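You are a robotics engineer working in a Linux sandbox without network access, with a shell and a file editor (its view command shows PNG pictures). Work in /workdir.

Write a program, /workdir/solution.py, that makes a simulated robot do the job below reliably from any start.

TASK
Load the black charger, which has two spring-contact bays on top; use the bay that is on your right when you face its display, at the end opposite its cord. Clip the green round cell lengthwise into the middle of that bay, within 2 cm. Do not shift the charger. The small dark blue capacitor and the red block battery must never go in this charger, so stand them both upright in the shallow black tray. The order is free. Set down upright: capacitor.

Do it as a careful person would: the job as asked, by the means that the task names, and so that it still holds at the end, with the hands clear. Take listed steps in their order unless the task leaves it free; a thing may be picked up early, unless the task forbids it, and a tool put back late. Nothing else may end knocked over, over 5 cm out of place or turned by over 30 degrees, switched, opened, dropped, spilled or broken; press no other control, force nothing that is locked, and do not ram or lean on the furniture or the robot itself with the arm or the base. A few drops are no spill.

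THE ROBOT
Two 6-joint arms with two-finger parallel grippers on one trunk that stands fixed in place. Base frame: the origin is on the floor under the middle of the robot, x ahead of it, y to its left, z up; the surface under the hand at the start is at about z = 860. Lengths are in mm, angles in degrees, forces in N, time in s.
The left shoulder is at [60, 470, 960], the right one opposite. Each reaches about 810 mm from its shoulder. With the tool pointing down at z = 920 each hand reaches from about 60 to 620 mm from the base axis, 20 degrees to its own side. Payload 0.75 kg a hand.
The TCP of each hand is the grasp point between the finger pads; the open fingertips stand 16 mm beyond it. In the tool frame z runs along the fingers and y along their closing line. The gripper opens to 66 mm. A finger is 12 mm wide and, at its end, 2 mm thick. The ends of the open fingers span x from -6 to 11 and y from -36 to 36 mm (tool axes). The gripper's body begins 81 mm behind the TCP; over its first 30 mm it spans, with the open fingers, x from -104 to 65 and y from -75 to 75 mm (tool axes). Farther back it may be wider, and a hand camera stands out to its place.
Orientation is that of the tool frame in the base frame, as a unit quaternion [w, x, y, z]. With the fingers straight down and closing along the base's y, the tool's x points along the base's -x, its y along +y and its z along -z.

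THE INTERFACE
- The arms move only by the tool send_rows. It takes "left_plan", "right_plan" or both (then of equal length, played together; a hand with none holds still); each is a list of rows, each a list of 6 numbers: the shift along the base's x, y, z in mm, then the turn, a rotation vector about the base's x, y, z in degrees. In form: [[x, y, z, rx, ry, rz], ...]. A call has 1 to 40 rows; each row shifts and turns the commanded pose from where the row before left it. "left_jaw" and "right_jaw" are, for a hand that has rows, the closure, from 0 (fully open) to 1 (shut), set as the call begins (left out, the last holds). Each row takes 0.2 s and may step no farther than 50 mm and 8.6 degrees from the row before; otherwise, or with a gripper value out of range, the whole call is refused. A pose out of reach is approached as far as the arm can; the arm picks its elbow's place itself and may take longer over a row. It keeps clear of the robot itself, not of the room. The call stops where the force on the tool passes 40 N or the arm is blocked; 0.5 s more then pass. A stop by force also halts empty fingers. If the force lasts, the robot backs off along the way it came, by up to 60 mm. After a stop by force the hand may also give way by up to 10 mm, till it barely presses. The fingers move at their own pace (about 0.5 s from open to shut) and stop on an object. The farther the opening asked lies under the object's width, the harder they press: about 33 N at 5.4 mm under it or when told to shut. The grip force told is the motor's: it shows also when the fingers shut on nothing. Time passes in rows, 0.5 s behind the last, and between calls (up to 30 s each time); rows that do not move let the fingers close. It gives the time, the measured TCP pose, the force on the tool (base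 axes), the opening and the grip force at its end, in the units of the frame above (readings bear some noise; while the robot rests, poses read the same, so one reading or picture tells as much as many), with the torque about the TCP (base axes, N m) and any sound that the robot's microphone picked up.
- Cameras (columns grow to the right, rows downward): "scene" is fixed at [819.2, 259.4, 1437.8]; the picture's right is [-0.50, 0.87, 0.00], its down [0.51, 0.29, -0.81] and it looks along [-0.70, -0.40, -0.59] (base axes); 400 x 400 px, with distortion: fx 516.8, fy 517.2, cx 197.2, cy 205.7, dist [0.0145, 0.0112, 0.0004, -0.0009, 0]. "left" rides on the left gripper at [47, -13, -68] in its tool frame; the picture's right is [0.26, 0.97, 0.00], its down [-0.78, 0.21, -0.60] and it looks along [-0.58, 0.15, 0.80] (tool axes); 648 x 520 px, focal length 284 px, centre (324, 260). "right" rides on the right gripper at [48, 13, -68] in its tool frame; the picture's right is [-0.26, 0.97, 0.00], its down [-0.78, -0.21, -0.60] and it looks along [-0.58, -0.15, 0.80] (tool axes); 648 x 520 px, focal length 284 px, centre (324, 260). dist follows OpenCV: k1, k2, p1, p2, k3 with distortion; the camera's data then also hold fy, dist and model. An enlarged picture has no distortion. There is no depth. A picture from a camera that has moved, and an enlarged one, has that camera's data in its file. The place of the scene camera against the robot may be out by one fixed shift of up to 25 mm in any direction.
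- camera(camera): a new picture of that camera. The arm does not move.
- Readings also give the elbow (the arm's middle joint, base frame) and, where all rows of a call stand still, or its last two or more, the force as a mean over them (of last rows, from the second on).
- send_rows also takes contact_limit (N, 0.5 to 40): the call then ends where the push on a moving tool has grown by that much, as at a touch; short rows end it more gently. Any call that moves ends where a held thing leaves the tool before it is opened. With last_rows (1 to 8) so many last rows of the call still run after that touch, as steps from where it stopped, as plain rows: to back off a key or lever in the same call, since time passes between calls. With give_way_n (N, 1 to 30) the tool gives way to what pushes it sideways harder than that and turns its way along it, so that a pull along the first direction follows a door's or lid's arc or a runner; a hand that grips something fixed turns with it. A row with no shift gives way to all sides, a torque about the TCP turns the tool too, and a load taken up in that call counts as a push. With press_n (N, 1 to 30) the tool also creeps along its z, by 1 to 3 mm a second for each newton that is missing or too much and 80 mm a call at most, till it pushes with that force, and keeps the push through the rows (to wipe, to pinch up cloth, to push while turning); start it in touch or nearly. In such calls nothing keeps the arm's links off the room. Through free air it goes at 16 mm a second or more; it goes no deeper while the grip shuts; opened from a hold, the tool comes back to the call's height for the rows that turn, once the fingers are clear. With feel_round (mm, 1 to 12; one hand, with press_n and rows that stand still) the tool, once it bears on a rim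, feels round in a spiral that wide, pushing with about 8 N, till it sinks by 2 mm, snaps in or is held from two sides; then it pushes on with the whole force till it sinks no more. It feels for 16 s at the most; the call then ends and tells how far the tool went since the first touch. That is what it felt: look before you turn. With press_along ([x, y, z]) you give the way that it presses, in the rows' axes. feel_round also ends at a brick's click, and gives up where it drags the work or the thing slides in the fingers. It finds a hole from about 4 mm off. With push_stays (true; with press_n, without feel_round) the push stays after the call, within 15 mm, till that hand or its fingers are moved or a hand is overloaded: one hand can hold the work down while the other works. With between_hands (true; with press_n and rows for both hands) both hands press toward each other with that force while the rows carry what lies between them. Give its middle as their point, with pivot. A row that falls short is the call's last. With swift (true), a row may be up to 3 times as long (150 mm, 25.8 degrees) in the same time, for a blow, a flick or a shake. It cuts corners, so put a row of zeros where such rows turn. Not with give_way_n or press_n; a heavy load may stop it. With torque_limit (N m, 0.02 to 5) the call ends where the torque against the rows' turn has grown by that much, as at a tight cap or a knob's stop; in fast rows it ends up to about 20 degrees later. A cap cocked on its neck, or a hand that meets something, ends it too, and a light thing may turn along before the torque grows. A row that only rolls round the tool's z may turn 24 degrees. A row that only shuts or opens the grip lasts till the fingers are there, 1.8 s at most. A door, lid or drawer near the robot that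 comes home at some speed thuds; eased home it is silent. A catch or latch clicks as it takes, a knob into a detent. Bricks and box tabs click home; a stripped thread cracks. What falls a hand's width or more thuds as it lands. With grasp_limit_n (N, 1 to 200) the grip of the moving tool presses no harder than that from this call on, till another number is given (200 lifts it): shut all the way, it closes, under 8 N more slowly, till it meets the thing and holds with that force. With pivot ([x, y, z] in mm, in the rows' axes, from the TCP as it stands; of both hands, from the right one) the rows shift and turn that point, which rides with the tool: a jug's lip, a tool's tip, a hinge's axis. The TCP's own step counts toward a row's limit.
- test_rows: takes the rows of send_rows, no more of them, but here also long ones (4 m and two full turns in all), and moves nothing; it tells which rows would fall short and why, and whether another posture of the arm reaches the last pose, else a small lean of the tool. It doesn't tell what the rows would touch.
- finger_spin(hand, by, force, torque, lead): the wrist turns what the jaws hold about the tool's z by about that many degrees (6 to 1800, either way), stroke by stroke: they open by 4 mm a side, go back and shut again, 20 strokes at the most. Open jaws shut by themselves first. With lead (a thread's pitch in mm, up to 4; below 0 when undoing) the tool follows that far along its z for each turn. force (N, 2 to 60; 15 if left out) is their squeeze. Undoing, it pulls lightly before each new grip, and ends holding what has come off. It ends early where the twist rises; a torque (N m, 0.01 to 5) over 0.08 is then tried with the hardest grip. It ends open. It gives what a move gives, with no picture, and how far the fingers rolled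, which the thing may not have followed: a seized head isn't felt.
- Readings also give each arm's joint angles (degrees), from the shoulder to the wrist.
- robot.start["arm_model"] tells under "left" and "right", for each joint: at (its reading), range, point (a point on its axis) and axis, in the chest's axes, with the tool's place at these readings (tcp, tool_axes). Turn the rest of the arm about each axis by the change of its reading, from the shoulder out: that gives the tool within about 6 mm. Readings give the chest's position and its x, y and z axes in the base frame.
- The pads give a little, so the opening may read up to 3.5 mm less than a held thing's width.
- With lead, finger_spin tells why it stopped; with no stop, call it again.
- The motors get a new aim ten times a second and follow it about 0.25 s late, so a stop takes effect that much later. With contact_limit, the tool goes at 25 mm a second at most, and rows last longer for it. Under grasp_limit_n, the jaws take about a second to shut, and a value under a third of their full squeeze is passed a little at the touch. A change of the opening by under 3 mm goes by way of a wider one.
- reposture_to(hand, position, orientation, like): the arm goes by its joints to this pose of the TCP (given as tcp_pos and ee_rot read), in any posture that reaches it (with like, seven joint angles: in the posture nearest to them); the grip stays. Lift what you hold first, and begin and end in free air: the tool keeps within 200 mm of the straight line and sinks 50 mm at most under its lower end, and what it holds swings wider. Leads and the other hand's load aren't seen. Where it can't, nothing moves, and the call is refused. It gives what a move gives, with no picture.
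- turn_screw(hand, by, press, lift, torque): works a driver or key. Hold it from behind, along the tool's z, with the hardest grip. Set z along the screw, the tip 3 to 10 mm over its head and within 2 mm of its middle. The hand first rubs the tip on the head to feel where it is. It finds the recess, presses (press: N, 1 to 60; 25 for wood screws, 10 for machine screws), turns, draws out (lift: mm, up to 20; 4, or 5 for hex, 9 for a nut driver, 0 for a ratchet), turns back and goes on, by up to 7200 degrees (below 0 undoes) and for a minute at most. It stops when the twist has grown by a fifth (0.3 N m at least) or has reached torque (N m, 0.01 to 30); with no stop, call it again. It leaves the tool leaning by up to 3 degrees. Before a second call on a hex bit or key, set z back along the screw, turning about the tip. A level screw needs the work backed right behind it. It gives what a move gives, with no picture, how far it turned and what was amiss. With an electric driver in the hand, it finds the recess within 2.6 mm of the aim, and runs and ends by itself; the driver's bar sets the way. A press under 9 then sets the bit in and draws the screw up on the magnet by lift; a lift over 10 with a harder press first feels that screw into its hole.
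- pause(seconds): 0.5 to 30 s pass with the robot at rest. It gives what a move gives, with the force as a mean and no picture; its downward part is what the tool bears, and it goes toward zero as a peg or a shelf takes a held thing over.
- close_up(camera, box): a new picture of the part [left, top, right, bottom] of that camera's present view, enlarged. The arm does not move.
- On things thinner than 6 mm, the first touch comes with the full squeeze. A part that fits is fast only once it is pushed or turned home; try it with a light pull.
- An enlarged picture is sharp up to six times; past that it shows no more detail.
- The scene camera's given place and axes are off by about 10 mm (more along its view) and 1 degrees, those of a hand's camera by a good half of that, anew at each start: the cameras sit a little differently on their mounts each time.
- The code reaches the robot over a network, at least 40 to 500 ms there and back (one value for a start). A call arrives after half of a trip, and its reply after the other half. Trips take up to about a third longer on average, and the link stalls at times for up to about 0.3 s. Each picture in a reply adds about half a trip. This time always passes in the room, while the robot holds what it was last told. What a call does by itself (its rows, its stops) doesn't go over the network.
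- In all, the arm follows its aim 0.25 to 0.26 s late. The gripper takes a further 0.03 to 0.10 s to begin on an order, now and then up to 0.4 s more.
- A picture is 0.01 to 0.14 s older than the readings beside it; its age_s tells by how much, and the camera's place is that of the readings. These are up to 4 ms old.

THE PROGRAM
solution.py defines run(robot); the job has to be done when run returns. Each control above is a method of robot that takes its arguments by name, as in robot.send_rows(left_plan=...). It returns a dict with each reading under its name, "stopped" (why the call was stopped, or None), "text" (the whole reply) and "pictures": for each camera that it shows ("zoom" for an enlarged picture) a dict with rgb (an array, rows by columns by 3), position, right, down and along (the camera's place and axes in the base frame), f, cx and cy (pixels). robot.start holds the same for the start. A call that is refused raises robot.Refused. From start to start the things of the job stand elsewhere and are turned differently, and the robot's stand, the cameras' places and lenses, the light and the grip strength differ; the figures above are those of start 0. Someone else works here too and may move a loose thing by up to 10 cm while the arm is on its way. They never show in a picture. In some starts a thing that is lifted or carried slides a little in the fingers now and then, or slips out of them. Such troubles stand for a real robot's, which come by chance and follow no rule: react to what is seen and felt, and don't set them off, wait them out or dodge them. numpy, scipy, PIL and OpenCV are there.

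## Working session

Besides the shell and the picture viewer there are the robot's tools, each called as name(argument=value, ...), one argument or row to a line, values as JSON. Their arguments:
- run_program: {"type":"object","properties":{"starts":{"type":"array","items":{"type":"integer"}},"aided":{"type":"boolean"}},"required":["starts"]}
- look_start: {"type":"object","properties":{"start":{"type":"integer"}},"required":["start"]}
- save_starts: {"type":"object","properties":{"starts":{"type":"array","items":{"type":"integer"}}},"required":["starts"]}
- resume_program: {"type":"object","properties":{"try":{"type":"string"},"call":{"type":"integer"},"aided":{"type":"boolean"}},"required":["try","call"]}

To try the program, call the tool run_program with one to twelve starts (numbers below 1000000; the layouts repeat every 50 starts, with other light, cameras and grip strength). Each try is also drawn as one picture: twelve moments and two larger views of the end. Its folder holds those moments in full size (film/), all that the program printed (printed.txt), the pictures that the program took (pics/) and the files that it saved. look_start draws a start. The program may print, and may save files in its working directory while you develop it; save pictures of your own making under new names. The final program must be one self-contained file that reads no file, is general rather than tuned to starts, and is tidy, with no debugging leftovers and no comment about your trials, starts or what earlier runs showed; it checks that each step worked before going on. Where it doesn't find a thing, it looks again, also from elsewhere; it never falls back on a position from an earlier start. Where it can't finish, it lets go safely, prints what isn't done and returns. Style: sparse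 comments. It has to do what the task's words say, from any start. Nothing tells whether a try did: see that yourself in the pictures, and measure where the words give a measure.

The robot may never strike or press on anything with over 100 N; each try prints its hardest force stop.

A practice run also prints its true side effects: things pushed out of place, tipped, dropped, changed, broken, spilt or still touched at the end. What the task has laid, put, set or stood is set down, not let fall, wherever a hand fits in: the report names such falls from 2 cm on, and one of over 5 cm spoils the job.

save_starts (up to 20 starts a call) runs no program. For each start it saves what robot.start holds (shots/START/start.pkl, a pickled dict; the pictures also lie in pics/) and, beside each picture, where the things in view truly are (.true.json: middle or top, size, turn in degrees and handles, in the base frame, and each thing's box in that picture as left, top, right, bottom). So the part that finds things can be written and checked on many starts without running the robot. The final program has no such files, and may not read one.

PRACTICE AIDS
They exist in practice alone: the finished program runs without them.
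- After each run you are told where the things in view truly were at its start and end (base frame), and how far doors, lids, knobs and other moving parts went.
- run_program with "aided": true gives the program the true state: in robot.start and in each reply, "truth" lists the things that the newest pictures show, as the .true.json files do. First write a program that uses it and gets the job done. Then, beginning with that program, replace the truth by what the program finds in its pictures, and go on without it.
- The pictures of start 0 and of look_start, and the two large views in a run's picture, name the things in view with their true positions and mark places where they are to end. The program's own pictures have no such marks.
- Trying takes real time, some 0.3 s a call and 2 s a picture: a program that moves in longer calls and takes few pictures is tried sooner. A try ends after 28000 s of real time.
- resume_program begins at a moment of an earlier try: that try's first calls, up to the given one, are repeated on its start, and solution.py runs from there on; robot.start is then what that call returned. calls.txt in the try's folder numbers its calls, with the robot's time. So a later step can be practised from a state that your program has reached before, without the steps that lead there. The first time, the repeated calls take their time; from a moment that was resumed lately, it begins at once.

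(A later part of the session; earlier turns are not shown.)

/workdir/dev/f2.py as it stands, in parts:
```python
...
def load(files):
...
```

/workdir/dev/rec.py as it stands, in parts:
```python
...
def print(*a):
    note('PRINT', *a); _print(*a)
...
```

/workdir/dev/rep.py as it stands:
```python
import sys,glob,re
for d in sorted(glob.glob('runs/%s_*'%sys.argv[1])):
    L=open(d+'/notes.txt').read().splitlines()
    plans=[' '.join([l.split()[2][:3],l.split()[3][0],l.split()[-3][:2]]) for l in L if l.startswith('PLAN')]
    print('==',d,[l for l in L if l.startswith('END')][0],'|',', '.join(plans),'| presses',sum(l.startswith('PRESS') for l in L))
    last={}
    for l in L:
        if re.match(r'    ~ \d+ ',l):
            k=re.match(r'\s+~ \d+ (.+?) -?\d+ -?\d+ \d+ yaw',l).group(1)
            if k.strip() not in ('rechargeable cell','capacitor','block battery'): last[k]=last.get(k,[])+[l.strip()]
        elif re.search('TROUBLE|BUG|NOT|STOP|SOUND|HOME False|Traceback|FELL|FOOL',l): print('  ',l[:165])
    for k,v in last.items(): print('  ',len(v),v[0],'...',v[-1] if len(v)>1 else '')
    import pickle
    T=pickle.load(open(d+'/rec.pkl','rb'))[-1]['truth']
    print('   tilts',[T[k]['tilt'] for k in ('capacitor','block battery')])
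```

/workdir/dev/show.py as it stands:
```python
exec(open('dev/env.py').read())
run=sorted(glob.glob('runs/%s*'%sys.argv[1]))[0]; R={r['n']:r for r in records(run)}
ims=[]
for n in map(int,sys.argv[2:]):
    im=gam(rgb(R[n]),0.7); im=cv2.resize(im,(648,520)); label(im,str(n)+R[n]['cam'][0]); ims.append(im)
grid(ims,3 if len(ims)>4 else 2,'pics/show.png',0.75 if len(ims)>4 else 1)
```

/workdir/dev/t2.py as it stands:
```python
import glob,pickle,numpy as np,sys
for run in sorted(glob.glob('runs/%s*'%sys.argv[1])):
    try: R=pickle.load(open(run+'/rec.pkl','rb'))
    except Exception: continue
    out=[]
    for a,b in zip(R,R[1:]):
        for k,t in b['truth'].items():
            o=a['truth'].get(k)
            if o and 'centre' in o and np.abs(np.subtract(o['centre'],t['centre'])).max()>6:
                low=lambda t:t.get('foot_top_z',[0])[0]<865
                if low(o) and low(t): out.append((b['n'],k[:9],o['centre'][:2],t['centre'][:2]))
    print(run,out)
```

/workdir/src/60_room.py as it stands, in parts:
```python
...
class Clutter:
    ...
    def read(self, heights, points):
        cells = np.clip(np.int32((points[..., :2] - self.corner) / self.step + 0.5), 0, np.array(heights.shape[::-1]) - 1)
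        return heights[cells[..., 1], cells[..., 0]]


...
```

```bash
cd /workdir; python3 dev/rep.py 030 | uniq -f2 | cut -c1-170; python3 dev/t2.py 030 | grep -v "\[\]"; cat > dev/sl.sh <<'E'
#!/bin/bash
awk -v A=$2 -v B=$3 '/^HOME/{if(p)print;next} {p=($2>=A && $2<=B)} p' runs/$1/notes.txt | grep -v "False$" | cut -c1-${4:-170}
E
chmod +x dev/sl.sh
```

```text
== runs/030_start10014 END 276 390.8 | bat l be, bat r tr, bat l be, bat r tr, cap r tr, cel l ba | presses 1
     STOP 91 stopped in row 10 (right hand): the held thing left the tool; the commanded pose is now the measured one
   PRINT TROUBLE 91 the right hand was stopped: stopped in row 10 (right hand): the held thing left the tool; the commanded pose i
   1 ~ 190 TRAY 381 -199 871 yaw 0.0 tilt 0 ... 
   1 ~ 227 CHARGER 430 51 883 yaw 0.0 tilt 0 ... 
   tilts [0, 0]
== runs/030_start1003 END 236 406.2 | bat l be, bat r tr, cap r tr, cel r ba | presses 1
   1 ~ 149 TRAY 431 -249 871 yaw 0.0 tilt 0 ... 
   5 ~ 180 CHARGER 479 0 883 yaw 0.0 tilt 0 ... ~ 210 CHARGER 476 -4 883 yaw -1.0 tilt 0
   tilts [0, 0]
== runs/030_start11029 END 267 359.5 | bat l be, bat r tr, cap l be, cap r tr, cel l ba | presses 1
     STOP 241 stopped in row 2 (left hand): the held thing left the tool; the commanded pose is now the measured one
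   tilts [0, 0]
== runs/030_start12030 END 242 374.1 | bat l tr, cap l be, cap r tr, cel l ba | presses 1
   tilts [0, 0]
== runs/030_start2009 END 270 337.1 | bat l be, bat r tr, cap l be, cap r tr, cel l ba | presses 1
   tilts [0, 0]
== runs/030_start3015 END 270 439.9 | bat l be, bat r tr, cap l be, cap r tr, cel l ba | presses 1
   2 ~ 220 CHARGER 480 1 883 yaw 1.0 tilt 0 ... ~ 221 CHARGER 476 2 883 yaw 0.0 tilt 0
   tilts [0, 0]
== runs/030_start4021 END 229 287.8 | bat l be, bat r tr, cap r tr, cel r ba | presses 1
   tilts [0, 0]
== runs/030_start5022 END 265 421.7 | bat l be, bat r tr, cap l be, cap r tr, cel l ba | presses 1
     STOP 119 stopped in row 1 (left hand): the force on the tool passed its limit at 40 N (the readings are from after the stop); the commanded pose is now the measure
   1 ~ 119 CHARGER 432 2 883 yaw -2.0 tilt 0 ... 
   1 ~ 187 cell charger plug 440 252 881 yaw 0.0 tilt 3 ... 
   tilts [0, 0]
== runs/030_start6023 END 274 356.7 | bat l be, bat r tr, cel r ba, cel l ba, cap r tr, cap r tr | presses 1
   PRINT TROUBLE 115 no hand has a safe way to move the capacitor
   PRINT TROUBLE 118 no hand has a safe way to move the capacitor
   PRINT TROUBLE 121 no hand has a safe way to move the capacitor
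   PRINT TROUBLE 124 no hand has a safe way to move the capacitor
   PRINT TROUBLE 127 no hand has a safe way to move the capacitor
   tilts [0, 0]
== runs/030_start7024 END 278 381.1 | bat l be, bat r tr, cap l be, cap r tr, cel l ba | presses 1
   2 ~ 228 CHARGER 430 101 883 yaw 0.0 tilt 0 ... ~ 251 CHARGER 430 100 883 yaw 0.0 tilt 0
   tilts [0, 0]
== runs/030_start8026 END 286 340.5 | bat l be, bat l be, bat r tr, cap l be, cap r tr, cel l ba | presses 1
     STOP 69 stopped in row 10 (left hand): the held thing left the tool; the commanded pose is now the measured one
   PRINT TROUBLE 69 the left hand was stopped: stopped in row 10 (left hand): the held thing left the tool; the commanded pose is 
   tilts [0, 0]
== runs/030_start9028 END 234 371.5 | bat l be, bat r tr, cap r tr, cel l ba | presses 1
   tilts [0, 0]
```

```bash
cd /workdir; dev/sl.sh 030_start1003 160 222 190; echo; dev/sl.sh 030_start3015 203 228
```

```text
spot 161 right cell True [ 335.5 -189.1  869.5] z [0. 1. 0.] err [5.5 4.9 2.5]
spot 162 right battery True [ 403.9 -245.3  891.7] z [-0. -0.  1.] err [2.9 2.7 3.7]
spot 166 right cell True [ 334.8 -190.3  867.1] z [ 0.  1. -0.] err [4.8 3.7 0.1]
settle 166 [-0.7  0.6  0.1 -0.   0.   0.1] F [-9.5 -9.1  3.1]
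settle 167 [ 0.3 -0.3 -0.7 -0.4 -0.2 -0.5] F [ -9.9 -11.8   6.5]
grip 168 12.6 32.6 [ 334.9 -188.7  867.3] y100 p-27 r-19
hold 171 share 1.00 [ 0.3 -0.1  0.2] z [-49.4  -0.2  29.1] err [ 5.   3.5 -0.6] w 12.6
route 171 [ 331.8 -188.3  937.5] y100 p-28 r-19 > [493.2  -6.1 943. ] y100 p-14 r-19 [ 0. -0.  0.]
learn 174 right charger share 0.98 86 miss [ 1.1 -0.2 -1.9  0.2 -0.2 -0.3] surprise 7.3 True [481.8   0.8  -0.6]
hold 176 share 1.00 [ 0.3 -0.  -0.2] z [-49.2   0.1  29.3] err [ 2.1  0.9 -0.8] w 12.7
settle 178 [-0.7  0.1 -0.5  0.3 -0.1  0.1] F [-15.6 -17.1  -1.9]
LAY 179 model [16.8  1.7  5.7] true [16.  1. 25.] [895.0, 922.0]
    ~ 180 CHARGER 479 0 883 yaw 0.0 tilt 0
grip 180 17.7 0.0 [498.9   4.3 909. ] y99 p-15 r-19
learn 184 right charger share 0.90 151 miss [-0.7  1.4  0.2  0.   0.2 -0.1] surprise 2.2 True [481.4   1.8  -0.6]
spot 186 right cell True [498.1   2.4 907.7] z [-0.   1.  -0.2] err [ 3.1  1.4 -0.3]
PRESS 186 right [498.2   5.5 911.9] y93 p-39 r-4 stretch 552
learn 189 right charger share 0.81 117 miss [ 0.5  0.2  1.4 -0.2 -0.2 -0.2] surprise 4.1 True [481.3   1.4  -0.6]
spot 191 right cell True [498.    1.2 909.4] z [-0.   1.  -0.2] err [3.  0.2 1.4]
settle 195 [ 0.6 -0.2  0.8  0.4 -0.4 -0.3] F [-20.6 -17.   -1.6]
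push 197 [ 0.  1. -4.] [497.9  -9.3 918.7] [20.6 15.7  0.6] w 8.2 0.6 true [17.  0. 24.]
    ~ 198 rechargeable cell 493 0 903 yaw -1.0 tilt 0
    ~ 198 CHARGER 477 0 883 yaw -1.0 tilt 0
push 198 [ 0.   1.7 -7. ] [494.3  -9.4 911.2] [7.9 4.5 9.9] w 8.6 2.4 true [16.  0. 20.]
HOME True [497.9  -9.  911.9] rise 9.0
settle 205 [ 1.   0.6  1.4  0.8 -1.1 -0.7] F [-20.3 -17.5  -2.6]
push 207 [-0. -1. -4.] [499.9  17.5 913.1] [22.3 18.8  3. ] w 7.7 0.0 true [16.  0. 20.]
    ~ 208 CHARGER 477 -1 883 yaw -1.0 tilt 0
push 208 [-0.  -1.7 -7. ] [499.3  16.6 913.1] [13.1 13.1  2.9] w 7.7 0.0 true [16.  0. 20.]
    ~ 209 CHARGER 477 -2 883 yaw -1.0 tilt 0
push 209 [ -0.   -2.5 -10. ] [499.   14.9 913. ] [12.1 14.5  5.5] w 7.6 0.0 true [15.  0. 20.]
    ~ 210 CHARGER 476 -4 883 yaw -1.0 tilt 0
push 210 [ -0.   -3.2 -13. ] [498.2  13.  912.8] [3.9 7.  8.2] w 7.5 0.0 true [16.  0. 20.]
HOME True [498.2  19.  911.9] rise 0.0
learn 215 right charger share 0.92 133 miss [-2.9 -3.9 -0.4 -0.2 -0.  -1.2] surprise 11.9 True [478.6  -1.9  -1.8]
spot 217 right cell True [494.3  -3.1 903.1] z [ 0.   1.  -0.1] err [2.3 0.9 0.1]
learn 219 right charger share 0.91 132 miss [ 0.   0.1 -1.  -0.2 -0.  -0. ] surprise 3.9 True [478.6  -1.8  -1.8]
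spot 221 right cell True [494.5  -2.4 902.4] z [ 0.   1.  -0.1] err [ 2.5  1.6 -0.6]
ARRIVED 221 cell [15.9 -0.  -0.1] [ 2.3 57.1 -3.6] true [16.  0. 20.] [896.0, 910.0]

hold 204 share 0.94 [ 0.8  0.  -1.8] z [ 54.    0.  -19.2] err [ 7.2 -4.9 -4.1] w 12.4
route 204 [326.2 -74.2 935.6] y-90 p-19 r0 > [507.4  -6.4 942.8] y-94 p-33 r9 [ 0. -0.  0.]
learn 207 left charger share 0.99 91 miss [-0.1  2.4 -2.9 -0.5 -0.5  0.3] surprise 9.8 True [485.4   0.3  -0.2]
hold 212 share 0.71 0.31 -0.09 -0.13 [ 0.7 -0.1 -2.1] z [ 54.2   0.3 -18.5] err [ 3.9  0.9 -0.6] w 12.4
settle 219 [-0.7 -0.8 -0.8  0.2  1.  -0.7] F [ 16.5 -13.   -2.3]
    ~ 220 CHARGER 480 1 883 yaw 1.0 tilt 0
LAY 220 model [15.7  2.1  5.4] true [16.  1. 26.] [895.0, 922.0]
    ~ 221 CHARGER 476 2 883 yaw 0.0 tilt 0
grip 221 17.6 0.2 [502.2   1.8 908. ] y-93 p-32 r9
learn 225 left charger share 0.88 116 miss [-3.3  1.  -0.4 -0.4 -0.3 -0. ] surprise 11.5 True [482.8   1.4  -0.1]
spot 227 left cell True [501.4   3.  908.4] z [-0.   1.  -0.2] err [6.4 1.  0.4]
PRESS 227 left [499.6  -2.5 911.9] y-94 p-39 r4 stretch 552
```

```bash
cd /workdir; dev/sl.sh 030_start5022 105 126; echo; dev/sl.sh 030_start6023 105 116;  grep -E "capacitor|PLAN" runs/030_start6023/notes.txt | grep -v False | tail -32 | cut -c1-150
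```

```text
spot 107 scene capacitor True [410.   95.  870.5] z [ 0. -0.  1.] err [-9.   1.  -4.5]
spot 111 left capacitor True [426.2  90.6 872.1] z [-0. -0.  1.] err [ 7.2 -3.4 -2.9]
PLAN 111 capacitor left open 35 [426.2  90.6 869.1] y-69 p0 r0 bench cost 5.6
spot 114 left capacitor True [426.7  90.2 872.2] z [-0. -0.  1.] err [ 7.7 -3.8 -2.8]
spot 117 left capacitor True [426.4  89.9 871.5] z [-0. -0.  1.] err [ 7.4 -4.1 -3.5]
settle 117 [-0.9 -0.3  3.2 -0.1 -0.4 -0. ] F [ 5.4 -4.8  6.8]
settle 118 [-0.2  0.6  0.8 -0.1  0.1  0.1] F [ 4.8 -5.3  6.7]
    ~ 119 CHARGER 432 2 883 yaw -2.0 tilt 0
  STOP 119 stopped in row 1 (left hand): the force on the tool passed its limit at 40 N (the readings are from after the stop); the commanded pose is now the measured one
grip 119 14.6 26.3 [429.4  91.6 866.1] y-66 p0 r0
hold 122 share 0.97 [-2.5 -0.2 -5.7] z [ 13.4  -0.6 -55.7] err [ 8.  -5.2 -5.9] w 14.6
route 122 [430.4  90.1 896.8] y-66 p0 r0 > [311.6   1.1 895.3] y-160 p13 r0 [-24.  32.   0.]
hold 125 share 1.00 [-1.7 -0.1 -7. ] z [ 13.6  -1.4 -55.7] err [ 6.5 -3.2 -3.5] w 14.5
spot 126 left cell True [369.  -43.  865.1] z [0. 1. 0.] err [ 6.  -4.  -1.9]

spot 105 right battery True [ 356.8 -251.9  888.5] z [-0.  0.  1.] err [ 7.8 -1.9  0.5]
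ARRIVED 105 battery [-31.4   0.    6.5] [-0.9  0.1 57.3] true [-31.   0.  17.] [864.0, 912.0]
spot 111 scene capacitor True [348.5  68.4 873.7] z [-0. -0.  1.] err [ 2.5  8.4 -1.3]
spot 115 left capacitor True [534.6 203.9 866.5] z [ 1.  -0.1  0. ] err [188.6 143.9  -8.5]
not yet 115 capacitor [146.7 455.8 -15.5] [56.7 -8.   0. ] true [-34. 310.   4.] [860.0, 891.0]
PRINT TROUBLE 115 no hand has a safe way to move the capacitor
spot 118 left capacitor True [535.2 203.5 866.5] z [ 1.  -0.1  0. ] err [189.2 143.5  -8.5]
not yet 118 capacitor [147.2 455.3 -15.5] [56.7 -8.5  0. ] true [-34. 310.   4.] [860.0, 891.0]
PRINT TROUBLE 118 no hand has a safe way to move the capacitor
spot 121 left capacitor True [535.  203.5 866.6] z [ 1.  -0.1  0. ] err [189.  143.5  -8.4]
not yet 121 capacitor [147.  455.3 -15.4] [56.7 -7.9  0. ] true [-34. 310.   4.] [860.0, 891.0]
PRINT TROUBLE 121 no hand has a safe way to move the capacitor
spot 124 left capacitor True [535.1 203.7 866.5] z [ 1.  -0.1  0. ] err [189.1 143.7  -8.5]
not yet 124 capacitor [147.1 455.5 -15.5] [56.7 -8.4  0. ] true [-34. 310.   4.] [860.0, 891.0]
PRINT TROUBLE 124 no hand has a safe way to move the capacitor
spot 127 left capacitor True [534.6 203.7 866.6] z [ 1.  -0.1  0. ] err [188.6 143.7  -8.4]
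not yet 127 capacitor [146.6 455.5 -15.4] [56.7 -8.1  0. ] true [-34. 310.   4.] [860.0, 891.0]
PRINT TROUBLE 127 no hand has a safe way to move the capacitor
spot 131 scene capacitor True [348.5  68.4 873.7] z [-0. -0.  1.] err [ 2.5  8.4 -1.3]
spot 134 left capacitor True [357.3  56.9 872.3] z [-0.  0.  1.] err [11.3 -3.1 -2.7]
not yet 134 capacitor [-30.7 308.9  -9.7] [-0.1  0.  57.3] true [-34. 310.   4.] [860.0, 891.0]
PLAN 136 cell right open 30 [ 309.9 -124.5  865.7] y-89 p-30 r0 bay cost 5.5
PLAN 141 cell left open 30 [ 305.6 -115.6  862.3] y-91 p-19 r4 bay cost 5.2
spot 212 scene capacitor True [348.4  68.6 873.5] z [-0. -0.  1.] err [ 2.4  8.6 -1.5]
spot 216 left capacitor True [356.6  56.8 873. ] z [0. 0. 1.] err [10.6 -3.2 -2. ]
not yet 216 capacitor [-32.  308.7  -9. ] [ 0.2  0.2 57.3] true [-34. 310.   4.] [860.0, 891.0]
PLAN 216 capacitor right open 35 [357.2  57.9 870.2] y59 p-14 r0 tray cost 3.0
spot 220 right capacitor True [357.9  58.4 870.7] z [ 0. -0.  1.] err [11.9 -1.6 -4.3]
PLAN 221 capacitor right open 35 [359.   59.1 867.8] y33 p-15 r0 tray cost 3.4
spot 224 right capacitor True [357.8  58.4 871.6] z [-0. -0.  1.] err [11.8 -1.6 -3.4]
spot 227 right capacitor True [357.3  58.3 870.4] z [-0. -0.  1.] err [11.3 -1.7 -4.6]
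spot 254 right capacitor True [ 419.3 -251.2  876.5] z [-0.  0.  1.] err [ 9.3 -3.2 -2.5]
ARRIVED 254 capacitor [31.   1.1 -5.5] [-0.2  0.  57.3] true [30.  2.  8.] [864.0, 895.0]
spot 268 right capacitor True [ 419.8 -250.   876.5] z [-0. -0.  1.] err [ 9.8 -2.  -2.5]
ARRIVED 268 capacitor [31.3  2.3 -5.5] [-0.1 -0.2 57.3] true [30.  2.  8.] [864.0, 895.0]
PRINT Done: the capacitor in the tray
```

```bash
cd /workdir; cat > dev/p1.py <<'E'
import glob,re,sys,numpy as np
num=lambda s:np.array(re.findall(r'-?\d+\.?\d*',s),float)
for d in sorted(sum([glob.glob('runs/%s_*'%a) for a in sys.argv[1:]],[])):
    L=open(d+'/notes.txt').read().splitlines(); P=[]; out=[]
    for l in L:
        if l.startswith('PRESS'): out.append(l.split()[2][0]+' '+' '.join(l.split()[-5:-2])+' s'+l.split()[-1])
        if l.startswith('LAY'): out.append('LAY%s'%num(l.split('model')[1].split('true')[0]))
        if l.startswith('push'): b=re.findall(r'\[(.*?)\]',l); P.append((num(b[0]),num(b[1]),num(b[3])))
        if 'CHARGER' in l: (P if P else out).append('C(%d,%d)'%tuple(num(l.split('CHARGER')[1])[:2]))
        if l.startswith('HOME'):
            h=num(re.findall(r'\[(.*?)\]',l)[0]); s=''
            for p in P:
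                if isinstance(p,str): s+=' '+p; continue
                e=p[1]-h; s+=' %d:%.0f,%.0f,%.1f/%d'%(-p[0][2],e[0],e[1]*np.sign(p[0][1]),e[2],p[2][2]-20)
            out.append('{'+s+' }'); P=[]
    print(d[5:],*out)
E
python3 dev/p1.py 029 030 | cut -c1-260
```

```text
029_start13 LAY[16.2  1.4 10. ] l y-89 p-20 r0 s543 { 4:-2,3,0.4/0 } { 4:-1,-0,-0.7/0 }
029_start33 C(480,51) LAY[15.6  1.8  5.4] C(479,51) l y-92 p-29 r4 s547 C(479,52) { 4:-3,3,0.5/0 } C(479,51) { 4:0,-0,-0.5/0 }
029_start34 LAY[19.2 -0.6 16.3] l y-88 p-20 r0 s553 { 4:0,4,4.1/4 7:0,7,-2.1/0 } { 4:0,1,-1.1/0 }
029_start35 C(430,2) LAY[15.6  2.2  6.4] l y-88 p-30 r0 s545 { 4:-2,0,4.6/3 7:-2,2,-1.4/0 C(431,1) } { 4:-1,-0,-1.4/0 }
029_start36 LAY[20.   2.2 11.5] l y90 p19 r0 s552 { 4:-0,1,3.6/3 7:-1,2,3.4/3 10:-1,3,3.5/3 13:-2,2,-0.5/0 } { 4:1,-0,0.4/0 }
029_start37 LAY[17.5  2.1 11.7] l y-89 p-10 r0 s538 { 4:1,3,4.5/4 7:1,6,-1.6/0 } { 4:2,-1,-1.1/0 }
029_start38 LAY[17.6  1.9 10. ] l y85 p39 r-4 s556 { 4:-1,3,0.2/0 } { 4:0,-2,-0.9/0 }
029_start39 LAY[19.5  1.5 11.9] l y-90 p-10 r0 s547 { 4:-1,2,8.0/5 7:0,6,5.8/4 10:-0,8,-1.5/0 } { 4:0,-0,-1.0/0 }
029_start57 C(430,101) LAY[16.8  2.2  7. ] l y90 p9 r0 s534 { 4:-0,3,-0.9/0 } { 4:0,-0,-2.2/0 }
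029_start63 LAY[18.1 -0.3  9.6] l y-89 p-20 r0 s543 { 4:2,2,4.8/4 7:2,4,-1.4/0 } { 4:0,-2,-1.1/0 }
030_start10014 C(430,51) LAY[17.2  1.7  8.3] l y-90 p-20 r0 s547 { 4:-0,3,-0.5/0 } { 4:0,-1,-1.4/0 }
030_start1003 LAY[16.8  1.7  5.7] C(479,0) r y93 p-39 r-4 s552 { 4:0,-0,6.8/4 C(477,0) 7:-4,-0,-0.7/0 } { 4:2,2,1.2/0 C(477,-1) 7:1,2,1.2/0 C(477,-2) 10:1,4,1.1/0 C(476,-4) 13:0,6,0.9/0 }
030_start11029 LAY[17.9  0.8 10.6] l y-93 p-39 r4 s557 { 4:-2,2,-1.0/0 } { 4:-1,1,-1.9/0 }
030_start12030 LAY[18.4  3.  11.7] l y-89 p-10 r0 s535 { 4:0,0,2.9/3 7:0,1,2.5/3 10:0,0,2.3/3 13:0,1,2.1/3 16:-1,2,-2.2/0 } { 4:-1,-0,-2.5/0 }
030_start2009 LAY[16.7  2.5 10.6] l y-94 p-39 r4 s554 { 4:-1,2,-0.7/0 } { 4:-1,-0,-1.0/0 }
030_start3015 C(480,1) LAY[15.7  2.1  5.4] C(476,2) l y-94 p-39 r4 s552 { 4:-2,2,0.2/0 } { 4:-0,0,-1.9/0 }
030_start4021 LAY[17.1  0.6  7.3] r y91 p-19 r-4 s562 { 4:-3,0,5.4/4 7:-4,0,-0.4/0 } { 4:-1,-0,-1.4/0 }
030_start5022 C(432,2) LAY[16.4  1.7  8.1] l y-95 p-29 r4 s548 { 4:-1,2,10.3/5 7:-1,5,7.1/5 10:-1,6,-1.1/0 } { 4:-0,-1,-1.0/0 }
030_start6023 LAY[16.3  1.3 10. ] l y-92 p-29 r4 s548 { 4:-0,2,5.1/4 7:-0,5,-1.0/0 } { 4:-1,-0,-1.6/0 }
030_start7024 LAY[17.5  1.2  6.5] C(430,101) l y-90 p-10 r0 s534 { 4:1,2,-1.7/0 } { 4:-0,1,-1.9/0 C(430,100) }
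030_start8026 LAY[17.2  0.8  7.8] l y-90 p-20 r0 s549 { 4:1,2,7.8/5 7:1,6,4.3/3 10:1,9,-0.4/0 } { 4:1,-0,-0.8/0 }
030_start9028 LAY[16.7 -0.3  7.3] l y88 p19 r-4 s552 { 4:-1,1,-0.7/0 } { 4:-1,0,-1.5/0 }
```

```bash
cd /workdir; python3 - <<'E'
import pickle
for run,a,b in(('030_start6023',110,116),('030_start5022',110,121)):
    print([(r['n'],r['cam'],r['zoom']) for r in pickle.load(open('runs/%s/rec.pkl'%run,'rb')) if a<=r['n']<=b])
E
python3 dev/show.py 030_start6023 113 114 115 133; cp pics/show.png pics/show1.png; python3 dev/show.py 030_start5022 113 114 116 121
```

```text
[(110, 'scene', False), (111, 'scene', True), (114, 'left', False), (115, 'left', True)]
[(110, 'left', False), (111, 'left', True), (113, 'left', False), (114, 'left', True), (116, 'left', False), (117, 'left', True), (121, 'left', False)]Traceback (most recent call last):
  File "/workdir/dev/show.py", line 5, in <module>
    im=gam(rgb(R[n]),0.7); im=cv2.resize(im,(648,520)); label(im,str(n)+R[n]['cam'][0]); ims.append(im)
               ~^^^
KeyError: 113
```

```bash
cd /workdir; python3 dev/show.py 030_start6023 114 115 133 134; cp pics/show.png pics/show1.png; python3 dev/show.py 030_start5022 110 113 116 121
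```

```text
(no output)
```

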